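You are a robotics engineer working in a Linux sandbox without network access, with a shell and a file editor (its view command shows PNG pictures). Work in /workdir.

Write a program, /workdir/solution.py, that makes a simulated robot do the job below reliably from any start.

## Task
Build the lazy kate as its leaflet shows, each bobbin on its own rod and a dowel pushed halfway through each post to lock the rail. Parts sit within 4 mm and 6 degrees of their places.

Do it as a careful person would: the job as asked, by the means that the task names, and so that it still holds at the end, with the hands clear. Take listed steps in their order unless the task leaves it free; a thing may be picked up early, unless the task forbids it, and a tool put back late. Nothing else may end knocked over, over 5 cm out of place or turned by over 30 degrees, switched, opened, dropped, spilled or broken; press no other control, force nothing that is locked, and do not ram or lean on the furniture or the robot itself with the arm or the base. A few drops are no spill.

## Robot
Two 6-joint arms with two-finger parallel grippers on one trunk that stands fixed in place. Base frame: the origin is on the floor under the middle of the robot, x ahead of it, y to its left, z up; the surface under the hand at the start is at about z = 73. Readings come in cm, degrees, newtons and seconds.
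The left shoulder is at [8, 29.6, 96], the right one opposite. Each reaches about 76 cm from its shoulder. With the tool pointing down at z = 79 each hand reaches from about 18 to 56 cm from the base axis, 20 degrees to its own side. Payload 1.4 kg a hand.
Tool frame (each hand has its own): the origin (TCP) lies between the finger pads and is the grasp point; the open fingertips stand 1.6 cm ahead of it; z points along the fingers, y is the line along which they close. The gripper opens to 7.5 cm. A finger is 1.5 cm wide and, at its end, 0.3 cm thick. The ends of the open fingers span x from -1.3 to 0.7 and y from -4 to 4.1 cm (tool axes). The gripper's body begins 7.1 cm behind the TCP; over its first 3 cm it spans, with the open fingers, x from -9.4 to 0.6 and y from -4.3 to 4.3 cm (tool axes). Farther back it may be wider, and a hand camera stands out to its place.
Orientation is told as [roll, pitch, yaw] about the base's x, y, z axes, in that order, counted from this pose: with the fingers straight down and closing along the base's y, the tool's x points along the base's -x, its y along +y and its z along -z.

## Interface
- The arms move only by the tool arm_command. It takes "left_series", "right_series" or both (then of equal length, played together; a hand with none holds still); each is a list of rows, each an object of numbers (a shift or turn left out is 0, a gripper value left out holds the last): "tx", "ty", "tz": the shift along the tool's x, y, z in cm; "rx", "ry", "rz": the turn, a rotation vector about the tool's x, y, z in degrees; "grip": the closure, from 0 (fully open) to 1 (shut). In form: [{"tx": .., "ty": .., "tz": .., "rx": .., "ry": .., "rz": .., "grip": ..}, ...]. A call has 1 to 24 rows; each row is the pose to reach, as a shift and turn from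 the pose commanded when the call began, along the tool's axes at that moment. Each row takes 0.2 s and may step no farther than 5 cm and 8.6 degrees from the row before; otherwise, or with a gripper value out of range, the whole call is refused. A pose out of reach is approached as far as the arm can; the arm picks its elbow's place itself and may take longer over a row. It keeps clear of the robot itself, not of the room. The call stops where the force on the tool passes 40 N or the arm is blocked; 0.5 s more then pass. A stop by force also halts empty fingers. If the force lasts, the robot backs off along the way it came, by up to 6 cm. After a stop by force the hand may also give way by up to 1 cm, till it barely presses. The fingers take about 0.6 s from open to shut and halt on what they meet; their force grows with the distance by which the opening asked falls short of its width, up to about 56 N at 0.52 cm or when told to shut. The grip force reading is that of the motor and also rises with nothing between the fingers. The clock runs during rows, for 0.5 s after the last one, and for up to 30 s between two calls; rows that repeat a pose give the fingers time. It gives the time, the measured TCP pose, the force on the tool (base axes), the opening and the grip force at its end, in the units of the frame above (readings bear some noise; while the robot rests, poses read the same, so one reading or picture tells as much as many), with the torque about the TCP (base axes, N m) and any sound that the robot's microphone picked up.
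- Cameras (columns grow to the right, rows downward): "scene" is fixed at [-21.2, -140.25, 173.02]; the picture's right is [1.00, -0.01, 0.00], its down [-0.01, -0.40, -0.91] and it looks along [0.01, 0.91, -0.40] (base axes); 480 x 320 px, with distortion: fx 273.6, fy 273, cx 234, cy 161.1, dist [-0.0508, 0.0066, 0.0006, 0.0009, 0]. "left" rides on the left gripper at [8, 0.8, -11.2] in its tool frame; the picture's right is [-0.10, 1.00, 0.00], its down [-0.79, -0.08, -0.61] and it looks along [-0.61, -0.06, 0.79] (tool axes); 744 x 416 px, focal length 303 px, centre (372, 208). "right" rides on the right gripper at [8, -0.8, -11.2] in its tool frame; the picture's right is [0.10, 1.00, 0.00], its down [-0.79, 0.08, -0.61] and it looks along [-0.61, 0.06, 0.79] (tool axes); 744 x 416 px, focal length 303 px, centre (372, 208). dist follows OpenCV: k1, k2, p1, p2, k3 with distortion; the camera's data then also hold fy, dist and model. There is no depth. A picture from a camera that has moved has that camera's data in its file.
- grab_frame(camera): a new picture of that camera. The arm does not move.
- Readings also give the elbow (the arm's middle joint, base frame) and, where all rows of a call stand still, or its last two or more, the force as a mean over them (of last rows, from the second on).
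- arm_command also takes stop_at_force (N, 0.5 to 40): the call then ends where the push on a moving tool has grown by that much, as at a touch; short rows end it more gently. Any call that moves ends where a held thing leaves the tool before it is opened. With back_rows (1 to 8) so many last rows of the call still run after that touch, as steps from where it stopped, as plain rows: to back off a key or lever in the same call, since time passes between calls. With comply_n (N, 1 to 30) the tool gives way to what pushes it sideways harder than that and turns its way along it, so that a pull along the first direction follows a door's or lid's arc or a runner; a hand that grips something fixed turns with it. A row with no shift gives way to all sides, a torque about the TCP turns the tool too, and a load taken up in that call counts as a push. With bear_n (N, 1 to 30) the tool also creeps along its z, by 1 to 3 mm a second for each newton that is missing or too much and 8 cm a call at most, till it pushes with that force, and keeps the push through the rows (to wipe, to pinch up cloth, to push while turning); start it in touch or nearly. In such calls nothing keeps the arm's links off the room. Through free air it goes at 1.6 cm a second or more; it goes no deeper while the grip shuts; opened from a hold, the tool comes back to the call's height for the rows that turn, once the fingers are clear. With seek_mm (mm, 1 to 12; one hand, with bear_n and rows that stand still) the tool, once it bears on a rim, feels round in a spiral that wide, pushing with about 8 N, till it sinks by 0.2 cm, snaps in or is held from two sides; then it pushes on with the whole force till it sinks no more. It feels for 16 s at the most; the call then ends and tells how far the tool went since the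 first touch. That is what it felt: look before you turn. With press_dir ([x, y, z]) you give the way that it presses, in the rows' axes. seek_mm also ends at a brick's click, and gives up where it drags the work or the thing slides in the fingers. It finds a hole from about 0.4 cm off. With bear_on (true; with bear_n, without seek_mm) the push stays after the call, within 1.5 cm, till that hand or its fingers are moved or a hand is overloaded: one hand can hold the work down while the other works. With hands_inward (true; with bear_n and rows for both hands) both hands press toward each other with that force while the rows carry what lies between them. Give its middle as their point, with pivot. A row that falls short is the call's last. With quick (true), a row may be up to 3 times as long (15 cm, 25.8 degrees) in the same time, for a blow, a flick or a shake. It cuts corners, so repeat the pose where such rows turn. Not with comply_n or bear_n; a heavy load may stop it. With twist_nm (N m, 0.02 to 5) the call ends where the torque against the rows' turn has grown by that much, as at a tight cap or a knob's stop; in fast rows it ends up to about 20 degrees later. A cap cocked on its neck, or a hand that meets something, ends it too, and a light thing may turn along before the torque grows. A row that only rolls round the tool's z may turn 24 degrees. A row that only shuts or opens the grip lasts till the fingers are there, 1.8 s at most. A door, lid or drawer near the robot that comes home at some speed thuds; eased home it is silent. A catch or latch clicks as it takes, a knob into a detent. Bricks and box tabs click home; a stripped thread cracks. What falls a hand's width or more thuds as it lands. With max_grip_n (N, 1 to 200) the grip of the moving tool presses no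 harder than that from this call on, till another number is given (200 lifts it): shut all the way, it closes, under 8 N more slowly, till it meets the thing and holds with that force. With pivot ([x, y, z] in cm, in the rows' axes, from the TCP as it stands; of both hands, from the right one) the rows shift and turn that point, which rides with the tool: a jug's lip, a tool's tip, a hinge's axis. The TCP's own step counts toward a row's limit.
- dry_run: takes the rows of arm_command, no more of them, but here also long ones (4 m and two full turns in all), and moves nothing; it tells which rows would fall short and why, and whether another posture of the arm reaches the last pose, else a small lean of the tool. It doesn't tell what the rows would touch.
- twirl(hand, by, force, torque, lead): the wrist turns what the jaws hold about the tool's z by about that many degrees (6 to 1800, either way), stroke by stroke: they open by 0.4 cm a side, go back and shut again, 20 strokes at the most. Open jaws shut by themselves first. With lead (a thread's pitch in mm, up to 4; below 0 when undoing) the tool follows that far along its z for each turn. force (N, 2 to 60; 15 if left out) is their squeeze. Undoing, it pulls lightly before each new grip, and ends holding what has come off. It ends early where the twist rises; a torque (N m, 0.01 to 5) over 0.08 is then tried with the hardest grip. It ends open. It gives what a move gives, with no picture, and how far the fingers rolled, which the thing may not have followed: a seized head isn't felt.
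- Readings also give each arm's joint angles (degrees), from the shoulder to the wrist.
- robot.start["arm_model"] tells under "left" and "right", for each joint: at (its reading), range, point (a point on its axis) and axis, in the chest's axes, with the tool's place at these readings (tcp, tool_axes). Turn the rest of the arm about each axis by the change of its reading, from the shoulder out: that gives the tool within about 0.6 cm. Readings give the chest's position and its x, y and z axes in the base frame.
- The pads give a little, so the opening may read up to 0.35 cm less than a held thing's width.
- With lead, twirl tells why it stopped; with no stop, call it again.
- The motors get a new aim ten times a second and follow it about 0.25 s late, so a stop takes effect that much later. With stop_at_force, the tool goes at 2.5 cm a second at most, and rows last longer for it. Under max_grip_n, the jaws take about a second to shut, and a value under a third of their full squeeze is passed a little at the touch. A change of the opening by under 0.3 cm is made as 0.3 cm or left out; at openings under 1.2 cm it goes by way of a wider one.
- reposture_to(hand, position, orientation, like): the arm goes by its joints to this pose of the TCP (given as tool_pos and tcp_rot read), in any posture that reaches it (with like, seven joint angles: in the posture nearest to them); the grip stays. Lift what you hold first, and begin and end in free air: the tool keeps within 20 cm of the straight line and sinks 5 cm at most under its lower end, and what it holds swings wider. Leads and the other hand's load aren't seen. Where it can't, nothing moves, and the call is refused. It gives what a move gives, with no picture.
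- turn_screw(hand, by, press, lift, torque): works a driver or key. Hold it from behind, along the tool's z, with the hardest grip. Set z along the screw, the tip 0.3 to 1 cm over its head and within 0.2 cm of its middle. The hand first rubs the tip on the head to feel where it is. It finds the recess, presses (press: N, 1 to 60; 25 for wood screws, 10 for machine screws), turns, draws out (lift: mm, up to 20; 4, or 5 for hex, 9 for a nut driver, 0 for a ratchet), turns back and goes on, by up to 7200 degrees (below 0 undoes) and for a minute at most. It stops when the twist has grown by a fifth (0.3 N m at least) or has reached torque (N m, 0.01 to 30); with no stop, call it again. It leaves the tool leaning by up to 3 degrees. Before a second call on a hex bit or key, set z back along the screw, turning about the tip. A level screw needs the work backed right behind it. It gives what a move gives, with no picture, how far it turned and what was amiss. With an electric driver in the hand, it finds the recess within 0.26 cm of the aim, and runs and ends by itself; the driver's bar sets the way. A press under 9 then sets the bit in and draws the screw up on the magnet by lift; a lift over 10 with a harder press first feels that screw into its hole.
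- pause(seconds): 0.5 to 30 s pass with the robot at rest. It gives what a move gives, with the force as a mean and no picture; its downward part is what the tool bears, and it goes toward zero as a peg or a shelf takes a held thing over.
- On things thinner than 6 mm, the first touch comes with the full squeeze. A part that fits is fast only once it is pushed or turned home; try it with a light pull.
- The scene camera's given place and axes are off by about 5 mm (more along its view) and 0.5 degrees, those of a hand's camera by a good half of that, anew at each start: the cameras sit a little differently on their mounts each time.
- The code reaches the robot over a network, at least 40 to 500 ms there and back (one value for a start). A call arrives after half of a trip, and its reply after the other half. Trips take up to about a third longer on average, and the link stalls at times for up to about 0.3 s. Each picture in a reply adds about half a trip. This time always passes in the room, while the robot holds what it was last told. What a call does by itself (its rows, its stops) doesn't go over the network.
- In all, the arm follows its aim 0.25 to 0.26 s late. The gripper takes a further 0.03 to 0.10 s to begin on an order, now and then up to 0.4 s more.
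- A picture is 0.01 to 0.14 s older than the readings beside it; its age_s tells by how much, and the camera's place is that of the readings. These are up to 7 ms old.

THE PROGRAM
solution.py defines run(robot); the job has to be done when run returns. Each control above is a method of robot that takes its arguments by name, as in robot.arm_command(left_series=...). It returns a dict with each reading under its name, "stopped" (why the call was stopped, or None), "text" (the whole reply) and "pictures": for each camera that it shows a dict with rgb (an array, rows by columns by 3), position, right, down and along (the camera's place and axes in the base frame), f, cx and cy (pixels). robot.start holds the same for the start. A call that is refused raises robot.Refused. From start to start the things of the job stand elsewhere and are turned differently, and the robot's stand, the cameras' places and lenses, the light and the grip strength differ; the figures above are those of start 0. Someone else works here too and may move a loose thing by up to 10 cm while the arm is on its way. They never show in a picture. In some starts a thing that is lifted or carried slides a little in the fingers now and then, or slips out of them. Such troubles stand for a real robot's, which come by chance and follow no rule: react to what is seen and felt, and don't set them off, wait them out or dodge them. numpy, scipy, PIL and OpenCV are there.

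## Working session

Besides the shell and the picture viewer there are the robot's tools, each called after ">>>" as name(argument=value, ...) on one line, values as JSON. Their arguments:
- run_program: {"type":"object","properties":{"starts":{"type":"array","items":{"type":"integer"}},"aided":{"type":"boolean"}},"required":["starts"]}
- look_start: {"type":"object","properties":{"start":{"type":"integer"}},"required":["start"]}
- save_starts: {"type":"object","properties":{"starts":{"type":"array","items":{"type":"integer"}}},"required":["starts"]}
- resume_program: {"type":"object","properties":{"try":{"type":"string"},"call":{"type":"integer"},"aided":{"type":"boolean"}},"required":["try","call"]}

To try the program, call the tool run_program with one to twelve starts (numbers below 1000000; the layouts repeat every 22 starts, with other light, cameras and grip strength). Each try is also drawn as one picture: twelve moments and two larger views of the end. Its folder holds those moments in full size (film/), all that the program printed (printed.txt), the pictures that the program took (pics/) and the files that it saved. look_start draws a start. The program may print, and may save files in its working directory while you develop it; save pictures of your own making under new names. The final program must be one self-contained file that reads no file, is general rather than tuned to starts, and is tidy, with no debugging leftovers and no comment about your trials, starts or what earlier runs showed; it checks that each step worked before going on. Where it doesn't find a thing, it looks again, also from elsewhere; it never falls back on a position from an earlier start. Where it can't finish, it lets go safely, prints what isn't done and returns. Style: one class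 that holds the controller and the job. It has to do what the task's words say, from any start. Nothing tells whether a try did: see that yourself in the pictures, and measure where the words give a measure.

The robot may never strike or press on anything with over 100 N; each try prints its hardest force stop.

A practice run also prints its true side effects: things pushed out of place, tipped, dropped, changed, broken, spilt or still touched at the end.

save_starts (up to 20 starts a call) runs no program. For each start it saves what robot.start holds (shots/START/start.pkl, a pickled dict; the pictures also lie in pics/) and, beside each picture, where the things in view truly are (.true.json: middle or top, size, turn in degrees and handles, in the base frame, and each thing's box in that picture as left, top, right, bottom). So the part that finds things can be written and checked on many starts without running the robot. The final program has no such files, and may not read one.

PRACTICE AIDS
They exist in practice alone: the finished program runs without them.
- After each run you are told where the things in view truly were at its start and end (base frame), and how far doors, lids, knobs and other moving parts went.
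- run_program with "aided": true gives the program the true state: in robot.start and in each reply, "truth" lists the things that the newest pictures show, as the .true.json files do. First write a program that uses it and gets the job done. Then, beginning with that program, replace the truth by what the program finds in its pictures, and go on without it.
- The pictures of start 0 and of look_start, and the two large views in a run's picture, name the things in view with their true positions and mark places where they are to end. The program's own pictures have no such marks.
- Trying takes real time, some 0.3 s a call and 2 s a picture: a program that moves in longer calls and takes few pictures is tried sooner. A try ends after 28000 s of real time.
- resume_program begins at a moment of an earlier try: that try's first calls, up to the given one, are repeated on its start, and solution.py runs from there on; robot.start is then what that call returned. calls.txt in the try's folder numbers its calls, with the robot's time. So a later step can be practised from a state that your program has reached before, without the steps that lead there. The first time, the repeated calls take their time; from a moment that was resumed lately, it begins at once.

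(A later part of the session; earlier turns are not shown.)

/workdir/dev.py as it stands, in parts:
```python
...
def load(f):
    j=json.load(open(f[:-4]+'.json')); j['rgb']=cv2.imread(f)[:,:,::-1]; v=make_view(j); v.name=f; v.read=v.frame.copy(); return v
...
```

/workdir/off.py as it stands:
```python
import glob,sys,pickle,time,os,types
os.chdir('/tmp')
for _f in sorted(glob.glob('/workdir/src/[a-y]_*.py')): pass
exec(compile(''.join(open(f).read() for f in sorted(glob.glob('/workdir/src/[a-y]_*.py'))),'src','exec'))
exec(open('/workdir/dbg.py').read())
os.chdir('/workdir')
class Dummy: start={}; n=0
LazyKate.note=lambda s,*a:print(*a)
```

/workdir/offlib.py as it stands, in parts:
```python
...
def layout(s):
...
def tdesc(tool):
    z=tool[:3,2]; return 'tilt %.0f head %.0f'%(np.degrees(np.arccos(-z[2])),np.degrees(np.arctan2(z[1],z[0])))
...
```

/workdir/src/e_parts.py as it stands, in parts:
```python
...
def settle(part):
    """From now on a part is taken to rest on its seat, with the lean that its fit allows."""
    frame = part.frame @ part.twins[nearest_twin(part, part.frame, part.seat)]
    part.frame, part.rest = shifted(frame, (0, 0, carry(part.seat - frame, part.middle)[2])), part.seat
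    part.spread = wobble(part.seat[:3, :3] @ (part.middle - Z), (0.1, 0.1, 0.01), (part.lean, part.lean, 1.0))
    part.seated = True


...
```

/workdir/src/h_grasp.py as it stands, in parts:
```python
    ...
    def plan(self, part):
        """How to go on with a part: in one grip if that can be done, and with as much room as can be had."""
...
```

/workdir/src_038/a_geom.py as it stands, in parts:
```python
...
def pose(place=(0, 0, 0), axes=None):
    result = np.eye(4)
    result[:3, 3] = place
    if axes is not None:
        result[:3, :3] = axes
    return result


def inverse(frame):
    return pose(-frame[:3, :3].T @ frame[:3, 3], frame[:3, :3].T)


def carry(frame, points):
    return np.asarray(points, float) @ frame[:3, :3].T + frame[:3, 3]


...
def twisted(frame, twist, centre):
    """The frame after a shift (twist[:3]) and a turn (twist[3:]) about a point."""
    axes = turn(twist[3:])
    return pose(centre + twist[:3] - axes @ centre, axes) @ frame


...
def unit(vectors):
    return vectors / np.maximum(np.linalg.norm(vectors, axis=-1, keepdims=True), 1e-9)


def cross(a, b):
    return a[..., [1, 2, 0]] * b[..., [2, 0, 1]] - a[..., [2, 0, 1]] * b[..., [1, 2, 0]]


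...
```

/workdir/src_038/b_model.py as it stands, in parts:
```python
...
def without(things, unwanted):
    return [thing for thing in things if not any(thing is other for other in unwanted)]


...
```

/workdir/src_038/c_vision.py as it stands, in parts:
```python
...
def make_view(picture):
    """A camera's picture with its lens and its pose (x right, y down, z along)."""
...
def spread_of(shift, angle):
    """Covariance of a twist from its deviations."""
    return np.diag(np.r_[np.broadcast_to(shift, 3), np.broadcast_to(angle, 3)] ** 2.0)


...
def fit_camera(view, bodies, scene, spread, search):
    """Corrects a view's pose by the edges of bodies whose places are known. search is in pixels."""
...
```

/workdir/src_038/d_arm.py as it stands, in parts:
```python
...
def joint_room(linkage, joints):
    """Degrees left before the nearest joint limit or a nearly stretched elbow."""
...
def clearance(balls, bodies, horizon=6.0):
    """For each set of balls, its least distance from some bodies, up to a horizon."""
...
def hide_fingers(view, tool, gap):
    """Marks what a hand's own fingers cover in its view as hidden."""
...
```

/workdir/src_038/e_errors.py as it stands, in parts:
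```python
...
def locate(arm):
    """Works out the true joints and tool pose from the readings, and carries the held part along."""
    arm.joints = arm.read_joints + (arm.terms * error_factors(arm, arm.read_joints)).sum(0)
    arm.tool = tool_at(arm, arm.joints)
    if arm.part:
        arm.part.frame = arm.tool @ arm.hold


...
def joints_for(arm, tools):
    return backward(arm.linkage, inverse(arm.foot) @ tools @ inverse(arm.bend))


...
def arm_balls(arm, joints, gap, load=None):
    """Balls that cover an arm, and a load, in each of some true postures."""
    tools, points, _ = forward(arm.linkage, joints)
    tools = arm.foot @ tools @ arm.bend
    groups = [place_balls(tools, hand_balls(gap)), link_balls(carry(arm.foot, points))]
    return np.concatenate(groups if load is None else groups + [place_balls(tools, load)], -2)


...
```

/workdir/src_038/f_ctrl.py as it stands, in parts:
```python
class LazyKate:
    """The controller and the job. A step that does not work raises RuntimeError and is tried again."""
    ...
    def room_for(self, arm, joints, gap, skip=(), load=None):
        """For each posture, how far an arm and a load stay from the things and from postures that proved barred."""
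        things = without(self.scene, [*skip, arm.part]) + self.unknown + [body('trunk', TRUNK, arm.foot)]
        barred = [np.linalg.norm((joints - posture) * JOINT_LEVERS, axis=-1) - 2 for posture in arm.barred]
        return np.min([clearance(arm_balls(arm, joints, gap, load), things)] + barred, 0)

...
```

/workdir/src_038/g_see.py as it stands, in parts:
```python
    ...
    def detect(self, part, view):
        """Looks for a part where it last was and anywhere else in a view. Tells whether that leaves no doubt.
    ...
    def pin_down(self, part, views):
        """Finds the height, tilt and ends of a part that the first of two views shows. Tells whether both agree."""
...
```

View /workdir/runs/039_start132/film.png

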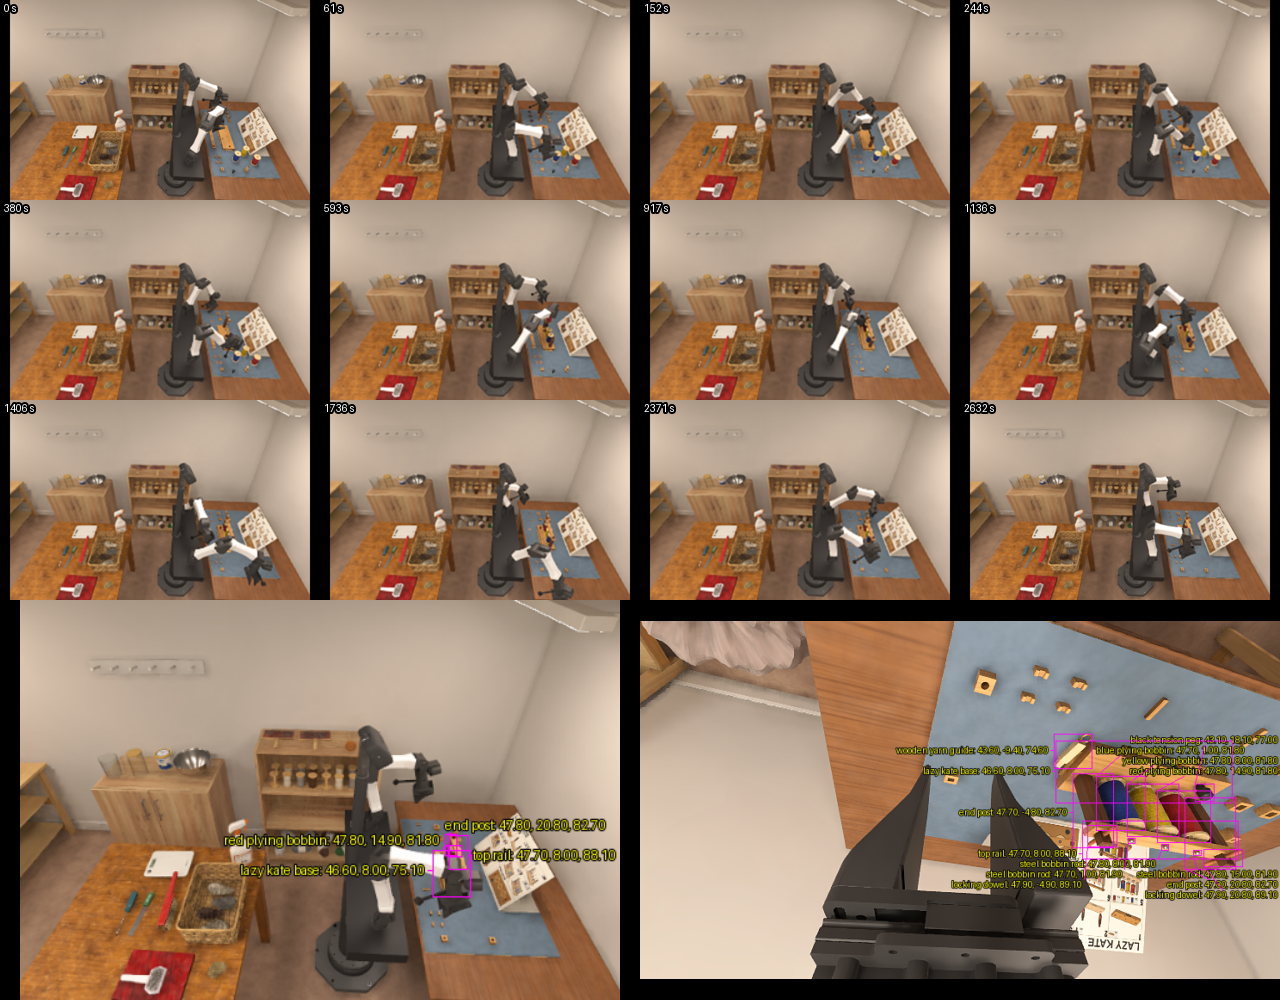

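```bash
cd /workdir; ls runs/039_start132 | head; grep -n "pause" runs/039_start1*/calls.txt | cut -c1-200; ls runs/039_start132/pics | wc -l; sed -n 560,640p runs/039_start132/calls.txt | cut -c1-200
```

```text
calls.txt
film
film.png
pics
printed.txt
solution.py
runs/039_start132/calls.txt:655:655 1006.0 s pause
1338
560 861.6 s arm_command
561 861.7 s grab_frame
562 866.0 s arm_command
563 868.4 s arm_command
564 868.4 s grab_frame
565 868.6 s grab_frame
566 874.6 s arm_command
567 874.6 s grab_frame
568 874.8 s grab_frame
569 876.3 s arm_command
570 876.4 s grab_frame
571 876.5 s grab_frame
572 882.4 s arm_command
573 882.5 s grab_frame
574 882.7 s grab_frame
575 884.2 s arm_command
576 886.4 s arm_command
577 886.4 s grab_frame
578 886.6 s grab_frame
579 890.3 s arm_command
580 890.4 s grab_frame
581 895.9 s arm_command
582 896.9 s arm_command
583 897.0 s grab_frame
584 899.0 s arm_command
585 899.0 s grab_frame
586 901.1 s arm_command
587 902.1 s arm_command
588 903.8 s arm_command
589 903.9 s grab_frame
590 909.9 s arm_command
591 911.1 s arm_command
592 913.8 s arm_command
593 913.9 s grab_frame
594 914.0 s grab_frame
595 917.3 s arm_command
596 917.4 s grab_frame
597 917.5 s grab_frame
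598 920.8 s arm_command
599 920.8 s grab_frame
600 921.0 s grab_frame
601 925.9 s arm_command
602 926.0 s grab_frame
603 926.1 s grab_frame
604 929.1 s arm_command
605 930.4 s arm_command
606 930.4 s grab_frame
607 930.6 s grab_frame
608 933.9 s arm_command
609 934.0 s grab_frame
610 934.1 s grab_frame
611 937.5 s arm_command
612 937.6 s grab_frame
613 937.8 s grab_frame
614 944.0 s arm_command
615 946.6 s arm_command
616 946.8 s grab_frame
617 947.0 s grab_frame
618 950.0 s arm_command
619 952.0 s arm_command
620 952.1 s grab_frame
621 952.3 s grab_frame
622 955.8 s arm_command
623 955.8 s grab_frame
624 956.0 s grab_frame
625 959.3 s arm_command
626 959.4 s grab_frame
627 959.5 s grab_frame
628 964.6 s arm_command
629 964.7 s grab_frame
630 964.9 s grab_frame
631 967.4 s arm_command
632 967.4 s grab_frame
633 967.6 s grab_frame
634 975.8 s arm_command
635 975.9 s grab_frame
636 976.1 s grab_frame
637 979.0 s arm_command
638 979.0 s grab_frame
639 979.2 s grab_frame
640 981.0 s arm_command
```

```bash
cd /workdir && cat offlib.py; cat t63.py; cat dbg.py | head -120; ls runs/039_start132/pics | sed -n 600,625p; cat runs/039_start132/pics/$(ls runs/039_start132/pics | grep json | tail -1)
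```

```text
exec(open('/workdir/off.py').read())
import json
def layout(s):
    st=pickle.load(open(f'/workdir/shots/{s}/start.pkl','rb'))
    r=Dummy(); r.start=st
    k=LazyKate(r)
    T=json.load(open(f'/workdir/shots/{s}/pics/000_scene.true.json'))['things']
    for c in ('left','right'): T+=json.load(open(f'/workdir/shots/{s}/pics/000_{c}.true.json'))['things']
    g=[t for t in T if 'dowel' in t['name']]; K=np.array((g[0]['centre'][0]+12.5,max(t['centre'][1] for t in g)+24,73.9))
    for a in k.arms: a.foot=pose(-K); locate(a)
    k.unknown=[]; k.K=K
    for p in k.parts:
        if not p.loose: continue
        key={'rail':'top rail','peg':'tension peg'}.get(p.name,p.name.split()[0]+' plying')
        t=next((t for t in T if key in t['name']),None)
        if t is None: print('no truth',p.name); p.found=True; continue
        c=np.array(t['centre'])-K
        if p.name=='rail': R=turn((0,0,t['yaw']+90))
        elif t['tilt']: R=turn((0,0,t['yaw']+90))@turn((0,90,0))
        else: R=np.eye(3)
        p.frame=p.rest=pose(c,R)@pose(-p.middle); p.found=True; p.spread=LYING
    return k
def put(arm,tool):
    arm.read_joints=joints_for(arm,tool); arm.read=reading_for(arm,joints_for(arm,tool)); arm.read_joints=backward(arm.linkage,arm.read); locate(arm)
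def tdesc(tool):
    z=tool[:3,2]; return 'tilt %.0f head %.0f'%(np.degrees(np.arccos(-z[2])),np.degrees(np.arctan2(z[1],z[0])))
import zlib
def run_views(run):
    d=sorted(glob.glob(f'/workdir/runs/{run}*'))[0]
    S=pickle.load(open(d+'/states.pkl','rb')); P=sorted((f for f in glob.glob(d+'/pics/*.png') if not os.path.basename(f).startswith('000_')),key=lambda f:int(os.path.basename(f).split('_')[0]))
    return d,S,P
def get_view(S,P,n):
    s=next(s for s in S if s['n']==n); f=P[s['pic']-1]
    j=json.load(open(f[:-4]+'.json')); j['rgb']=cv2.imread(f)[:,:,::-1]; v=make_view(j); v.name=f'{n}.png'; v.file=f
    v.frame=s['frame']; v.hidden=np.unpackbits(np.frombuffer(zlib.decompress(s['hidden']),np.uint8))[:v.hidden.size].reshape(v.hidden.shape)>0
    return v,s
def set_state(k,s):
    for p,(f,fo) in zip(k.parts,s['parts']): p.frame=f; p.found=fo
    k.base.frame=s['base']
def load_ck(d):
    return restore(Dummy(),sorted(glob.glob(d+'/ck_*.pkl'),key=lambda f:int(f.split('_')[-1][:-4]))[-1])
_d=open('/workdir/dev.py').read(); exec(_d[_d.index('def draw('):])
def level_under(place,bodies): return 30 - cast(bodies, np.array([place[0], place[1], 30.0]), -Z[None])[0][0]
# detect (and pin with the next view) for a lost part: t63.py RUN index view...
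exec(open('/workdir/offlib.py').read())
run,j=sys.argv[1],int(sys.argv[2]); d,S,P=run_views(run); k=load_ck(d); idx={s['n']:i for i,s in enumerate(S)}
notes=[]; LazyKate.note=lambda s,*a:notes.append(a)
fresh=[p for s in list_steps(k.base) for p in s]
for n in map(int,sys.argv[3:]):
    s=S[idx[n]]; set_state(k,s); p=k.parts[j]; p.rest=fresh[j].rest; p.ghosts=[]; p.entry=None; p.attempts=2; p.found=False; p.falls=[landed(p,shifted(S[idx[int(sys.argv[3])]]["parts"][j][0],-15*Z),-Z,15,k.scene)]
    v,_=get_view(S,P,n); v.arm=k.left if s['side']=='left' else k.right; notes.clear(); t0=time.time()
    k.detect(p,v); print(n,p.name,p.found,carry(p.frame,p.middle),p.frame[:3,2],'%.1fs'%(time.time()-t0))
    for a in notes:
        if a[0]=='detect' and a[5]>float(os.environ.get('MIN',0)): print('     ',*a[2:])
    if p.found and os.environ.get('PIN'):
        for m in map(int,os.environ['PIN'].split(',')):
            if m==n: continue
            w,t=get_view(S,P,m); w.arm=k.left if t['side']=='left' else k.right; f0=p.frame; r=k.pin_down(p,[v,w]); print('   pin',m,r,*notes[-1][2:])
            if r and os.environ.get('PLAN'):
                for a in k.arms: a.part=None
                for q in k.parts[j:]: q.seated=False
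                try: pl=k.plan(p); print('   plan',pl.arm.side,round(pl.score,1),tdesc(p.frame@pl.grip),pl.stop is None)
                except RuntimeError as e: print('   ',e); p.found=True
            p.frame=f0
import pickle, time, traceback, os, zlib
np.set_printoptions(precision=2, suppress=True, linewidth=250, legacy='1.25')
class Rec:
    def __init__(s, robot): s.r=robot; s.start=robot.start; s.Refused=robot.Refused; s.n=0; s.truth=robot.start.get('truth'); s.pics=0; s.states=[]; s.t=0
    def __getattr__(s, name):
        f=getattr(s.r,name)
        def g(**kw):
            rep=f(**kw); s.n+=1; s.t=rep.get('time',s.t)
            if name=='grab_frame': s.pics+=1
            if rep.get('truth'): s.truth=rep['truth']
            return rep
        return g
OUT=open('notes.txt','w')
def _fmt(a):
    if isinstance(a,dict): return ' '.join(f'{k}={v:.2f}' for k,v in a.items())
    return a
def _note(self,*a): print(f'[{self.robot.n}]',*map(_fmt,a),file=OUT,flush=True)
def _trace(self,arm,rows,options,r):
    s=arm.side
    extra=[l for l in r['text'].split('\n') if l.strip() and not any(l.startswith(k) for k in ('time','left_','right_','chest','truth','  ','left joints','right joints'))]
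    self.note(f"t={r['time']} {s} n={len(rows)} {({a:b for a,b in options.items() if a!='press_dir'} or '')} tool={arm.tool[:3,3]} F={r[s+'_wrist_force']} gap={arm.gap}",*(['STOP',r['stopped']] if r['stopped'] else []), ' | '.join(extra)[:400])
def _truth(self,part):
    T=self.robot.truth
    if not T: return ''
    T=T['things'] if isinstance(T,dict) else T
    c=inverse(self.left.foot)[:3,3]; K=np.array([41.5 if c[0]<44 else 46.5,round((c[1]-3)/5)*5+3,73.9])
    key={'base':'kate base','rod':'steel','post':'post','rail':'top rail','peg':'tension peg'}.get(part.name,part.name.split()[0]+(' plying' if 'bobbin' in part.name else ''))
    m=carry(part.frame,part.middle); L=[(np.array(t['centre'])-K,t['tilt']) for t in T if key in t['name'] and not (part.name=='rail' and 0)]
    if not L: return 'est %s'%m
    p,tl=min(L,key=lambda e:np.linalg.norm(e[0]-m)); return f'est {m} true {p} tilt {tl}'
def _save(self,part):
    r=self.robot; self.robot=None; name=f'ck_{r.n}.pkl'
    pickle.dump(dict(vars(self)),open(name,'wb')); self.robot=r; return f'{name} t={r.t} cpu={time.process_time():.0f}'
_look=LazyKate.look
def _look2(self,arm):
    v=_look(self,arm); r=self.robot
    if hasattr(r,'states'): r.states.append(dict(n=r.n,pic=r.pics,side=arm.side,frame=v.frame,hidden=zlib.compress(np.packbits(v.hidden).tobytes()),parts=[(p.frame,p.found) for p in self.parts],base=self.base.frame,tool=arm.tool,gap=arm.gap,truth=r.truth))
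    return v
LazyKate.note=_note; LazyKate.trace=_trace; LazyKate.truth=_truth; LazyKate.save=_save; LazyKate.look=_look2
def restore(robot,path):
    k=LazyKate.__new__(LazyKate); vars(k).update(pickle.load(open(path,'rb'))); k.robot=robot
    k.table.solids=TABLE; k.board.solids=BOARD; k.base.solids=BASE; k.leaflet.solids=LEAFLET
    k.base.doubt=IN_FENCE; k.base.lean=0.0
    for a in k.arms: a.barred=getattr(a,'barred',[])
    fresh=[p for s in list_steps(k.base) for p in s]
    for p,f in zip(k.parts,fresh): vars(p).update(KINDS[p.name]); p.seat=f.seat; [setattr(p,a,b) for a,b in vars(f).items() if not hasattr(p,a)]
    return k
def main(robot): LazyKate(robot).build()
def run(robot):
    rec=Rec(robot); t0=time.time(); c0=time.process_time()
    try: main(rec)
    except Exception: traceback.print_exc(file=OUT); print(traceback.format_exc()[-900:])
    pickle.dump(rec.states,open('states.pkl','wb'))
    print('calls',rec.n,'real',round(time.time()-t0),'cpu',round(time.process_time()-c0))
225_right.png
227_left.json
227_left.png
228_right.json
228_right.png
230_left.json
230_left.png
231_right.json
231_right.png
234_left.json
234_left.png
235_right.json
235_right.png
238_left.json
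238_left.png
239_right.json
239_right.png
240_left.json
240_left.png
241_right.json
241_right.png
245_left.json
245_left.png
248_left.json
248_left.png
250_left.json
{"position": [55.21, 30.77, 93.07], "right": [0.98, 0.1888, 0.0625], "down": [-0.0007, -0.3114, 0.9503], "along": [0.1989, -0.9313, -0.3051], "f": 302.9, "cx": 372.0, "cy": 208.0, "age_s": 0.019}
```

```bash
cd /workdir && ls runs/039_start132/pics | grep png | sort -n | awk -F_ '$1>645 && $1<720' | tr '\n' ' '; python - <<'E'
import cv2,glob,os,numpy as np
P=sorted((f for f in glob.glob('/workdir/runs/039_start132/pics/*.png')),key=lambda f:int(os.path.basename(f).split('_')[0]))
P=[f for f in P if int(os.path.basename(f).split('_')[0])>650][:9]
ims=[]
for f in P:
    im=cv2.resize(cv2.imread(f),None,fx=0.72,fy=0.72,interpolation=cv2.INTER_AREA); cv2.putText(im,os.path.basename(f),(5,18),0,0.6,(0,255,0),2); ims.append(im)
cv2.imwrite('/workdir/v/m.png',np.vstack([np.hstack(ims[i:i+3]) for i in range(0,9,3)]))
E
```

```text
648_right.png 649_left.png 651_right.png 652_left.png 654_right.png 655_left.png 658_right.png 659_left.png 661_right.png 662_left.png 664_right.png 665_left.png 668_right.png 669_left.png 672_right.png 673_left.png 675_right.png 676_left.png 678_right.png 679_left.png 681_right.png 682_left.png 685_right.png 686_left.png 688_right.png 689_left.png 691_right.png 692_left.png 695_left.png 696_right.png 700_right.png 702_right.png 706_right.png 710_right.png 714_right.png 716_right.png 718_right.png 
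```

View /workdir/v/m.png

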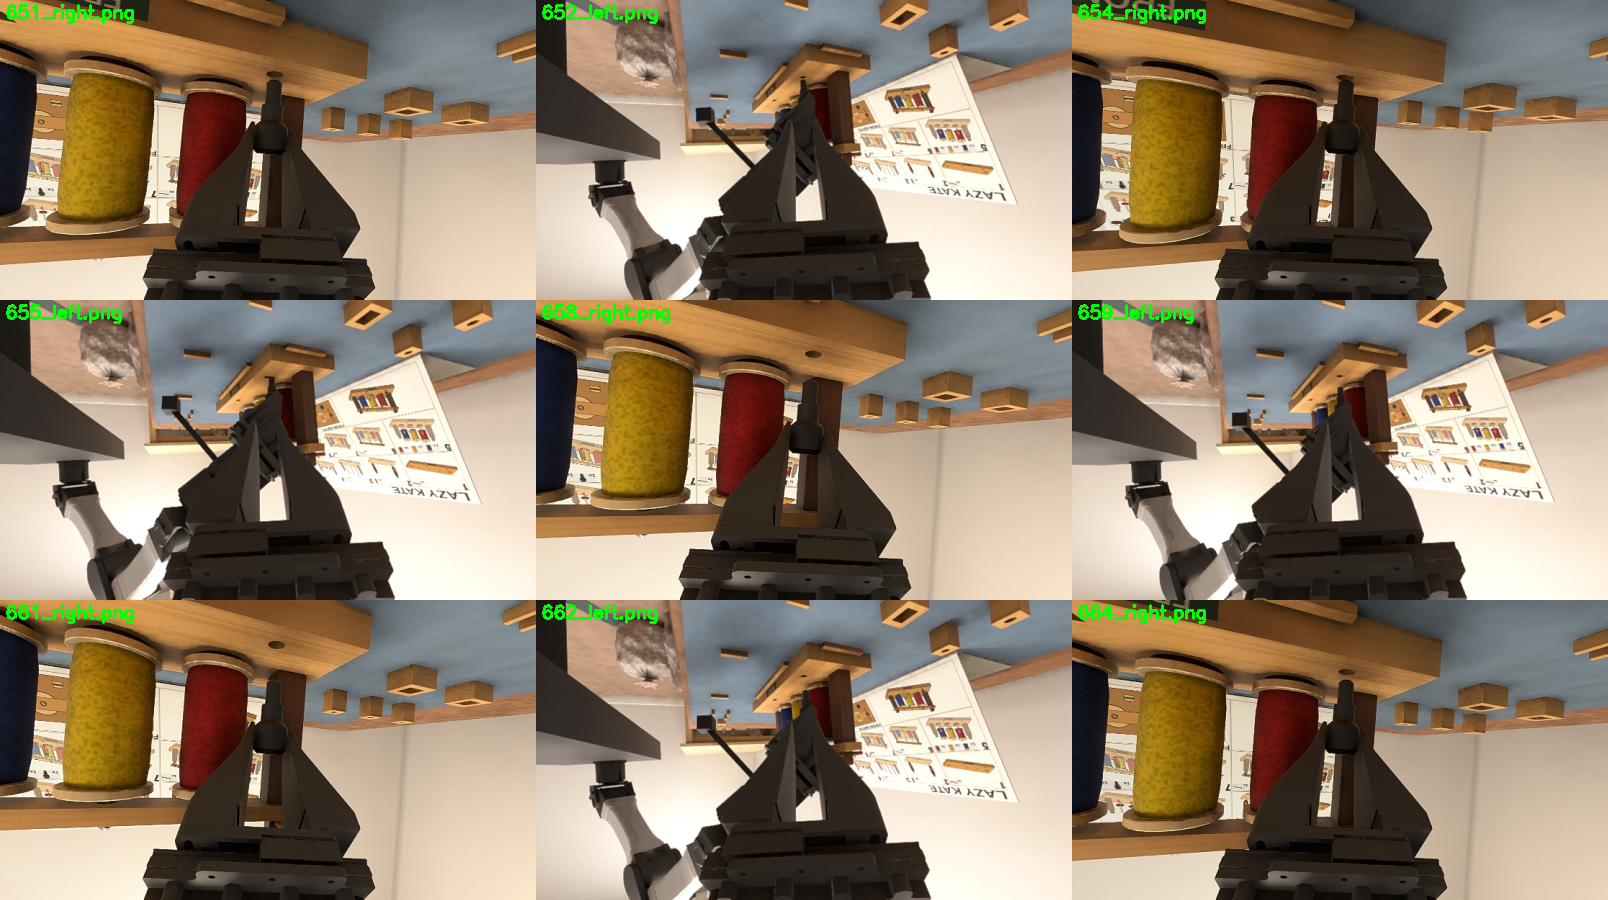

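```bash
cd /workdir && cat > mp.py <<'E'
# montage of a final-build run's pictures: mp.py RUN n1 n2 ... (or a:b[:step] over picture numbers)
import cv2,glob,os,sys,numpy as np
P=sorted(glob.glob(f'/workdir/runs/{sys.argv[1]}/pics/*.png'),key=lambda f:int(os.path.basename(f).split('_')[0]))
num=lambda f:int(os.path.basename(f).split('_')[0]); Q=[]
for a in sys.argv[2:]:
    b=list(map(int,a.split(':')))
    Q+=[f for f in P if num(f)==b[0]] if len(b)==1 else [f for f in P if b[0]<=num(f)<b[1]][::b[2] if len(b)>2 else 1]
Q=Q[:12]; c=3 if len(Q)>4 else 2; s=0.72 if c==3 else 1.0; ims=[]
for f in Q:
    im=cv2.resize(cv2.imread(f),None,fx=s,fy=s,interpolation=cv2.INTER_AREA); cv2.putText(im,os.path.basename(f),(5,18),0,0.6,(0,255,0),2); ims.append(im)
ims+=[ims[0]*0]*(-len(ims)%c)
cv2.imwrite('/workdir/v/m.png',np.vstack([np.hstack(ims[i:i+c]) for i in range(0,len(ims),c)]))
E
python mp.py 039_start132 700:730
```

```text
(no output)
```

View /workdir/v/m.png

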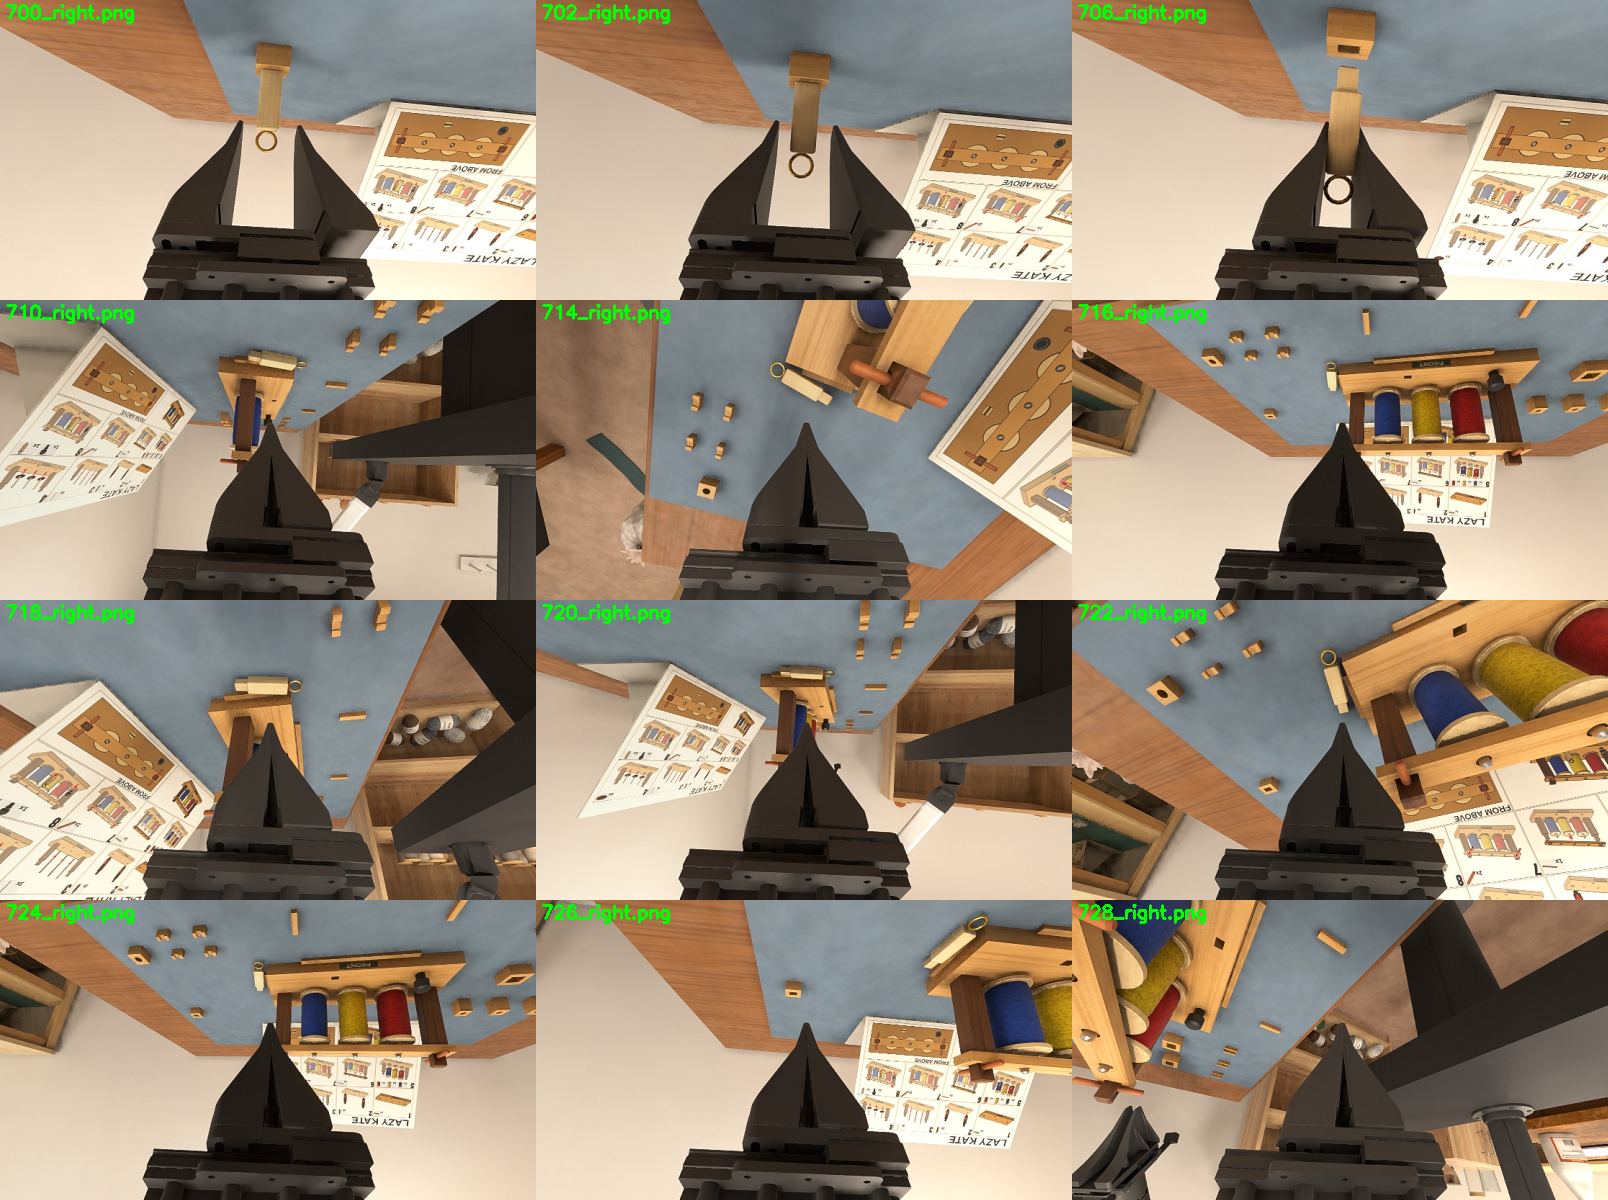

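```bash
cd /workdir && cat off.py; cat > flib.py <<'E'
# helpers for runs of the final build (no states): views are anchored offline
exec(open('/workdir/offlib.py').read())
def final_kate(K,upto,s=104):
    k=layout(s); k.K=np.array(K)
    for a in k.arms: a.foot=pose(-k.K); locate(a)
    for p in k.parts[:upto]: p.frame=p.rest=p.seat; p.found=True; p.loose=False; settle(p)
    return k
def final_view(k,run,n,gap=0.0):
    f=glob.glob(f'/workdir/runs/{run}/pics/{n}_*.png')[0]
    j=json.load(open(f[:-4]+'.json')); j['rgb']=cv2.imread(f)[:,:,::-1]; v=make_view(j); v.name=f'{n}.png'; v.file=f
    v.arm=k.left if 'left' in f else k.right
    guess=v.frame=pose(-k.K)@v.frame
    hide_fingers(v,v.frame@inverse(v.arm.camera),gap); best=(0,guess)
    for t in [(0,0,0),(3,0,0),(-3,0,0),(0,3,0),(0,-3,0),(0,0,3),(0,0,-3)]:
        v.frame=twisted(guess,np.r_[0,0,0,t],guess[:3,3])
        fit=fit_camera(v,[k.board,k.base],k.scene,spread_of(1.5,3),40)
        best=max(best,(fit.share*(fit.count>40),v.frame),key=lambda e:e[0])
        if best[0]>0.8: break
    v.frame=best[1]; v.q=best[0]; return v
E
cat > t65.py <<'E'
exec(open('/workdir/flib.py').read())
k=final_kate((46.5,8,73.9),15); p=k.parts[15]; print(p.name)
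notes=[]; LazyKate.note=lambda s,*a:notes.append(a)
last=None
for n in map(int,sys.argv[1:]):
    p.found=False; p.attempts=2; v=final_view(k,'039_start132',n); notes.clear()
    k.detect(p,v); print(n,round(v.q,2),p.found,carry(p.frame,p.middle),p.frame[:3,2],p.frame[:3,0])
    for a in notes:
        if a[0]=='detect' and a[5]>-3 and a[4]>10: print('     ',*a[2:])
    if p.found and last is not None:
        r=k.pin_down(p,[v,last]); print('   pin',r,*notes[-1][2:])
        if r:
            try: pl=k.plan(p); print('   plan',pl.arm.side,round(pl.score,1),tdesc(p.frame@pl.grip),pl.stop is None)
            except RuntimeError as e: print('   ',e); p.ghosts=[]
    last=v
E
python t65.py 710 714 716 718 720 722 724 726
```

```text
import glob,sys,pickle,time,os,types
os.chdir('/tmp')
for _f in sorted(glob.glob('/workdir/src/[a-y]_*.py')): pass
exec(compile(''.join(open(f).read() for f in sorted(glob.glob('/workdir/src/[a-y]_*.py'))),'src','exec'))
exec(open('/workdir/dbg.py').read())
os.chdir('/workdir')
class Dummy: start={}; n=0
LazyKate.note=lambda s,*a:print(*a)
guide
710 0.82 True [ -2.98 -17.08   0.57] [-0.97  0.23 -0.02] [-0.02  0.    1.  ]
       0.98 41 13.1 True True [ -2.98 -17.08   0.57] [ 0.03 -1.54 -3.38]
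       0.98 41 13.3 True True [ -2.98 -17.08   0.57] [-0.07 -1.43 -3.36]
       0.98 41 13.3 True True [ -2.98 -17.08   0.57] [-0.07 -1.43 -3.36]
714 0.95 True [ -3.03 -17.41   0.6 ] [-0.99  0.17 -0.  ] [0. 0. 1.]
       1.0 23 8.8 True True [ -3.03 -17.41   0.6 ] [-0.25  0.02  3.68]
       0.91 46 9.9 True False [ -2.94 -17.57  -0.02] [-2.94  0.61  0.5 ]
      tilted 0.77 30 -1.2 True False [ -2.93 -17.57   0.15] [-7.9  -5.06  1.4 ]
   pin True True 53 46 [(0.76, 49), (0.98, 41)] [ -2.95 -17.4    0.71] [-0.99  0.17  0.  ]
    no hand can get at the guide
716 0.96 True [ -2.61 -17.54   0.36] [-0.99  0.16 -0.  ] [-0.    0.01  1.  ]
       0.95 19 6.0 True True [ -2.39 -17.6    0.25] [-0.27  0.32  0.19]
       0.62 26 0.1 True True [ -2.55 -17.54   1.07] [-0.05 -0.21  3.06]
       0.67 24 -1.0 True True [ -4.73 -17.08   1.58] [1.71 0.09 0.31]
       0.65 20 -0.7 True False [ -1.89 -17.76  -0.25] [-0.86  0.7  -0.58]
       0.95 19 6.1 True True [ -2.61 -17.54   0.36] [-0.36 -0.02  0.59]
       0.75 24 -1.2 True False [ -6.42 -16.56   3.64] [-2.94  1.34 -7.17]
      tilted 0.73 26 -2.2 True True [ -2.51 -17.49   1.06] [ 8.9  -2.26  2.9 ]
      tilted 0.82 22 -0.3 True True [ -4.07 -17.22   1.1 ] [ 7.81 -1.66  0.18]
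      tilted 0.71 17 -2.6 True False [ -2.32 -17.63   0.3 ] [-3.72  5.84 -0.41]
   pin True False 41 32 [(0.94, 16), (0.83, 29)] [ -2.97 -17.48   0.35] [-0.99  0.15 -0.06]
    no hand can get at the guide
718 0.8 True [ -2.92 -17.18   0.44] [-0.99  0.16  0.01] [-0.16 -0.99  0.01]
       0.97 32 10.3 True False [ -2.88 -16.92   0.14] [ 0.36  0.9  -3.28]
       0.97 35 11.5 True True [ -2.92 -17.18   0.44] [-0.7   0.69  0.62]
   pin False True 36 38 [(0.98, 46), (0.55, 20)] [ -2.95 -17.3    0.56] [-0.99  0.15  0.02]
720 0.79 True [ -2.94 -17.22   0.63] [-0.98  0.17 -0.  ] [-0.01 -0.02  1.  ]
       1.0 21 8.0 True False [ -2.86 -16.86   0.39] [ 0.08  0.29 -0.4 ]
       0.97 36 11.1 True True [ -2.96 -17.29   0.66] [1.46 0.41 1.68]
       0.97 36 11.1 True True [ -2.96 -17.29   0.66] [1.46 0.41 1.64]
       0.97 36 11.1 True True [ -2.96 -17.29   0.66] [1.46 0.41 1.64]
       0.97 36 11.1 True True [ -2.96 -17.29   0.66] [1.45 0.41 1.69]
       0.97 36 11.2 True True [ -2.94 -17.23   0.63] [ 1.45 -0.33 10.17]
       0.97 36 11.2 True True [ -2.94 -17.22   0.63] [ 1.4  -0.41 10.04]
       0.97 36 11.2 True True [ -2.94 -17.23   0.63] [ 1.45 -0.35 10.12]
      tilted 0.94 35 5.1 True True [ -2.94 -17.22   0.63] [2.74 0.02 1.32]
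      tilted 0.94 35 5.1 True True [ -2.94 -17.21   0.63] [ 2.74 -0.01  1.27]
      tilted 0.94 35 5.1 True True [ -2.94 -17.21   0.63] [ 2.74 -0.01  1.27]
   pin True True 58 58 [(0.97, 36), (0.97, 32)] [ -2.97 -17.39   0.7 ] [-0.99  0.16  0.01]
    no hand can get at the guide
722 0.93 True [ -2.9  -17.47   0.37] [-0.99  0.17 -0.01] [-0.    0.03  1.  ]
       0.84 43 7.8 True True [ -2.9  -17.46   0.4 ] [-1.57 -0.36 -0.46]
       0.88 43 9.3 True True [ -2.86 -17.49   0.3 ] [-1.93 -0.19  0.38]
       0.91 43 10.8 True True [ -2.9  -17.47   0.37] [-1.58 -0.2   0.38]
       0.91 43 10.8 True True [ -2.9  -17.47   0.37] [-1.58 -0.2   0.38]
       0.79 43 6.9 True False [ -2.5  -17.58   0.08] [-0.8   0.3   0.04]
      tilted 0.91 43 5.2 True True [ -2.88 -17.48   0.38] [-3.74  0.5   0.32]
      tilted 0.86 42 2.9 True True [ -2.99 -17.39   0.72] [-2.77  2.82  0.02]
      tilted 0.86 42 2.9 True True [ -2.99 -17.39   0.72] [-2.77  2.82  0.02]
   pin True True 49 50 [(0.88, 43), (1.0, 36)] [ -3.02 -17.39   0.7 ] [-0.99  0.17  0.  ]
    no hand can get at the guide
724 0.96 True [ -4.45 -17.13   1.38] [-0.99  0.12 -0.  ] [-0.12 -0.99 -0.01]
       0.94 18 5.1 True False [ -2.19 -17.62   0.14] [-0.36  0.62 -0.48]
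       0.81 21 2.7 True False [ -1.63 -17.76   0.05] [-0.92  0.62 -0.31]
       0.67 27 1.2 True True [ -2.45 -17.55   1.01] [-0.05 -0.41  3.63]
       0.68 25 1.2 True True [ -4.45 -17.13   1.38] [ 0.49 -0.13  3.34]
       0.76 21 1.3 True False [ -1.39 -17.83  -0.17] [-1.19  0.7  -9.53]
       0.64 28 -2.7 True False [ -7.19 -16.38   3.69] [-2.37  1.07  3.14]
      tilted 0.77 26 -1.2 True True [ -2.34 -17.54   0.94] [ 7.55 -2.34  2.91]
      tilted 0.79 19 -1.1 True True [ -3.11 -17.4    1.03] [ 9.58  5.79 -0.5 ]
   pin False False 27 11 [(0.72, 18), (0.67, 43)] [ -3.09 -17.42   0.87] [-0.98  0.18  0.09]
726 0.91 True [ -2.42 -17.26   0.44] [ 0.98 -0.19  0.01] [0.19 0.98 0.01]
       0.86 22 4.1 True True [ -2.93 -17.2    0.45] [ 0.15  1.15 -1.57]
       0.86 22 4.2 True False [ -2.87 -17.14   0.39] [0.11 1.03 1.59]
       1.0 21 7.9 True True [ -2.6  -17.06   0.28] [0.3  0.19 0.72]
       1.0 21 7.9 True True [ -2.6  -17.06   0.28] [0.3  0.19 0.72]
       0.86 22 4.3 True False [ -2.87 -17.14   0.39] [0.11 1.02 1.57]
       1.0 21 7.8 True True [ -2.61 -17.06   0.29] [0.33 0.2  0.74]
       0.81 27 5.5 True True [ -2.23 -17.07   0.24] [0.13 0.12 1.27]
       0.83 41 8.2 True True [ -2.42 -17.26   0.44] [ 0.33 -0.76 -0.84]
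      tilted 0.82 22 -0.3 True True [ -3.26 -17.5    0.79] [1.71 2.17 3.11]
      tilted 1.0 25 4.5 True True [ -2.6  -17.05   0.28] [ 1.72 -0.1   0.7 ]
      tilted 1.0 25 4.5 True True [ -2.6  -17.05   0.28] [ 1.72 -0.1   0.7 ]
   pin True True 28 24 [(0.95, 19), (0.71, 24)] [ -3.4  -17.46   0.8 ] [-0.99  0.17  0.  ]
    no hand can get at the guide
```

```bash
cd /workdir && cat > t66.py <<'E'
exec(open('/workdir/flib.py').read())
k=final_kate((46.5,8,73.9),15); p=k.parts[15]; LazyKate.note=lambda s,*a:None
z=unit(np.array([-0.99,0.17,0])); R=np.column_stack([Z,cross(z,Z),z])
p.frame=p.rest=pose((-2.97,-17.4,0.7),R)@pose(-p.middle); p.found=p.loose=True; p.attempts=2
g=p.grips; tools=(p.frame@p.twins@g.poses[:,None]).reshape(-1,4,4); W=g.widths.repeat(len(p.twins))
for arm in k.arms:
  for play in (1.8,1.2,0.8,0.5):
    st=[tools@pose((0,0,-b)) for b in (0,2.5,5)]+[pose(3*Z)@tools]
    slack=np.min([joint_room(arm.linkage,joints_for(arm,s)) for s in st],0)
    rooms=np.array([k.room_for(arm,joints_for(arm,s),W+play,[p]) for s in st]); room=rooms.min(0)
    o=[i for i in np.argsort(-room) if slack[i]>2][:4]
    print(arm.side,play)
    for i in o:
        b=arm_balls(arm,joints_for(arm,tools[i]),W[i]+play)
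        print('   ',rooms[:,i],round(slack[i]),tdesc(tools[i]),(inverse(p.frame)@tools[i])[:3,3],{t.name:round(float(clearance(b,[t])),2) for t in without(k.scene,[p]) if clearance(b,[t])<0.5})
E
python t66.py
```

```text
left 1.8
    [-0.83 -0.25  0.71 -0.65] 50 tilt 35 head -10 [0.98 0.   6.19] {'board': 0.1, 'base': -0.83, 'post': -0.28}
    [-0.92 -0.69  0.56 -0.77] 49 tilt 35 head -10 [0.  0.  5.5] {'board': -0.65, 'base': -0.92, 'table': 0.02, 'post': -0.77}
    [-0.75 -0.61  0.31 -1.02] 46 tilt 35 head -10 [0.  0.  4.5] {'board': -0.65, 'base': -0.75, 'table': 0.02, 'post': -0.73, 'rail': 0.09}
    [-1.21 -1.07 -0.92 -1.26] 40 tilt 35 head -10 [0.98 0.   2.99] {'board': -0.33, 'base': -0.5, 'post': -1.21, 'rail': -0.99}
left 1.2
    [-0.74 -0.25  0.9  -0.6 ] 50 tilt 35 head -10 [0.98 0.   6.19] {'board': 0.03, 'base': -0.74, 'post': -0.1}
    [-0.75 -0.56  0.77 -0.68] 49 tilt 35 head -10 [0.  0.  5.5] {'board': -0.65, 'base': -0.75, 'table': 0.02, 'post': -0.49}
    [-0.75 -0.39  0.33 -1.02] 46 tilt 35 head -10 [0.  0.  4.5] {'board': -0.65, 'base': -0.75, 'table': 0.02, 'post': -0.73, 'rail': 0.09}
    [-1.02 -0.68  0.22 -1.17] 44 tilt 35 head -10 [0.98 0.   4.19] {'board': -0.42, 'base': -0.41, 'post': -1.02, 'rail': -0.94}
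left 0.8
    [-0.55 -0.21  1.04 -0.56] 50 tilt 35 head -10 [0.98 0.   6.19] {'board': 0.05, 'base': -0.55, 'post': 0.04}
    [-0.75 -0.36  0.93 -0.66] 49 tilt 35 head -10 [0.  0.  5.5] {'board': -0.65, 'base': -0.75, 'table': 0.02, 'post': -0.3}
    [-0.75 -0.19  0.33 -1.02] 46 tilt 35 head -10 [0.  0.  4.5] {'board': -0.65, 'base': -0.75, 'table': 0.02, 'post': -0.73, 'rail': 0.09}
    [-1.02 -0.66  0.31 -0.97] 44 tilt 35 head -10 [0.98 0.   4.19] {'board': -0.5, 'base': -0.21, 'post': -1.02, 'rail': -0.94}
left 0.5
    [-0.4  -0.15  1.15 -0.52] 50 tilt 35 head -10 [0.98 0.   6.19] {'board': 0.07, 'base': -0.4, 'post': 0.15}
    [-0.75 -0.21  1.04 -0.61] 49 tilt 35 head -10 [0.  0.  5.5] {'board': -0.65, 'base': -0.75, 'table': 0.02, 'post': -0.15}
    [-0.33 -0.34  0.63 -0.99] 47 tilt 35 head -10 [0.98 0.   5.19] {'board': -0.33, 'base': -0.23, 'post': -0.18, 'rail': -0.23}
    [-0.73 -0.14  0.33 -1.02] 46 tilt 35 head -10 [0.  0.  4.5] {'board': -0.65, 'base': -0.62, 'table': 0.02, 'post': -0.73, 'rail': 0.09}
right 1.8
    [-0.83 -0.25  0.7  -0.65] 52 tilt 35 head -10 [0.98 0.   6.19] {'board': 0.1, 'base': -0.83, 'post': -0.28}
    [-0.93 -0.69  0.56 -0.78] 52 tilt 35 head -10 [0.  0.  5.5] {'board': -0.65, 'base': -0.93, 'table': 0.02, 'post': -0.78}
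    [-0.76 -0.61  0.31 -1.02] 53 tilt 35 head -10 [0.  0.  4.5] {'board': -0.65, 'base': -0.76, 'table': 0.02, 'post': -0.74, 'rail': 0.08}
    [-1.22 -1.08 -0.92 -1.26] 54 tilt 35 head -10 [0.98 0.   2.99] {'board': -0.32, 'base': -0.5, 'post': -1.22, 'rail': -0.99}
right 1.2
    [-0.75 -0.25  0.89 -0.6 ] 52 tilt 35 head -10 [0.98 0.   6.19] {'board': 0.02, 'base': -0.75, 'post': -0.11}
    [-0.75 -0.56  0.77 -0.68] 52 tilt 35 head -10 [0.  0.  5.5] {'board': -0.65, 'base': -0.75, 'table': 0.02, 'post': -0.5}
    [-0.75 -0.39  0.32 -1.02] 53 tilt 35 head -10 [0.  0.  4.5] {'board': -0.65, 'base': -0.75, 'table': 0.02, 'post': -0.74, 'rail': 0.08}
    [-1.03 -0.69  0.21 -1.17] 53 tilt 35 head -10 [0.98 0.   4.19] {'board': -0.42, 'base': -0.41, 'post': -1.03, 'rail': -0.95}
right 0.8
    [-0.55 -0.22  1.03 -0.57] 52 tilt 35 head -10 [0.98 0.   6.19] {'board': 0.05, 'base': -0.55, 'post': 0.03}
    [-0.75 -0.36  0.92 -0.66] 52 tilt 35 head -10 [0.  0.  5.5] {'board': -0.65, 'base': -0.75, 'table': 0.02, 'post': -0.3}
    [-0.75 -0.2   0.32 -1.02] 53 tilt 35 head -10 [0.  0.  4.5] {'board': -0.65, 'base': -0.75, 'table': 0.02, 'post': -0.74, 'rail': 0.08}
    [-1.03 -0.66  0.3  -0.97] 53 tilt 35 head -10 [0.98 0.   4.19] {'board': -0.5, 'base': -0.21, 'post': -1.03, 'rail': -0.95}
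right 0.5
    [-0.4  -0.16  1.14 -0.52] 52 tilt 35 head -10 [0.98 0.   6.19] {'board': 0.06, 'base': -0.4, 'post': 0.15}
    [-0.75 -0.22  1.04 -0.61] 52 tilt 35 head -10 [0.  0.  5.5] {'board': -0.65, 'base': -0.75, 'table': 0.02, 'post': -0.16}
    [-0.34 -0.35  0.63 -1.  ] 53 tilt 35 head -10 [0.98 0.   5.19] {'board': -0.34, 'base': -0.23, 'post': -0.18, 'rail': -0.24}
    [-0.74 -0.14  0.32 -1.02] 53 tilt 35 head -10 [0.  0.  4.5] {'board': -0.65, 'base': -0.62, 'table': 0.02, 'post': -0.74, 'rail': 0.08}
```

```bash
cd /workdir && python - <<'E'
import re
for s in (138,136):
    L=[l.split() for l in open(f'/workdir/runs/039_start{s}/calls.txt') if re.match(r'\d+ ',l)]
    t=[float(l[1]) for l in L]
    print(s,[(L[i][0],round(t[i]),round(t[i]-t[i-1])) for i in range(1,len(t)) if t[i]-t[i-1]>14])
E
ls runs/039_start138/pics/*.png | wc -l; python mp.py 039_start138 380:860:24; for r in runs/037_start*; do echo $r $(tail -3 $r/printed.txt | cut -c1-150); done
```

```text
138 []
136 [('148', 282, 19)]
420
runs/037_start105 The lazy kate is built. calls 1028 real 1971 cpu 289
runs/037_start106 The lazy kate is built. calls 1066 real 2497 cpu 305
runs/037_start107 The lazy kate is built. calls 1145 real 2935 cpu 324
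runs/037_start108 The lazy kate is built. calls 1002 real 2369 cpu 293
runs/037_start110 The lazy kate is built. calls 1491 real 3531 cpu 493
runs/037_start111 The lazy kate is built. calls 755 real 1621 cpu 205
runs/037_start112 The lazy kate is built. calls 866 real 1911 cpu 258
runs/037_start114 The lazy kate is built. calls 742 real 1568 cpu 202
runs/037_start115 The lazy kate is built. calls 860 real 2012 cpu 268
runs/037_start116 The lazy kate is built. calls 1341 real 3402 cpu 436
```

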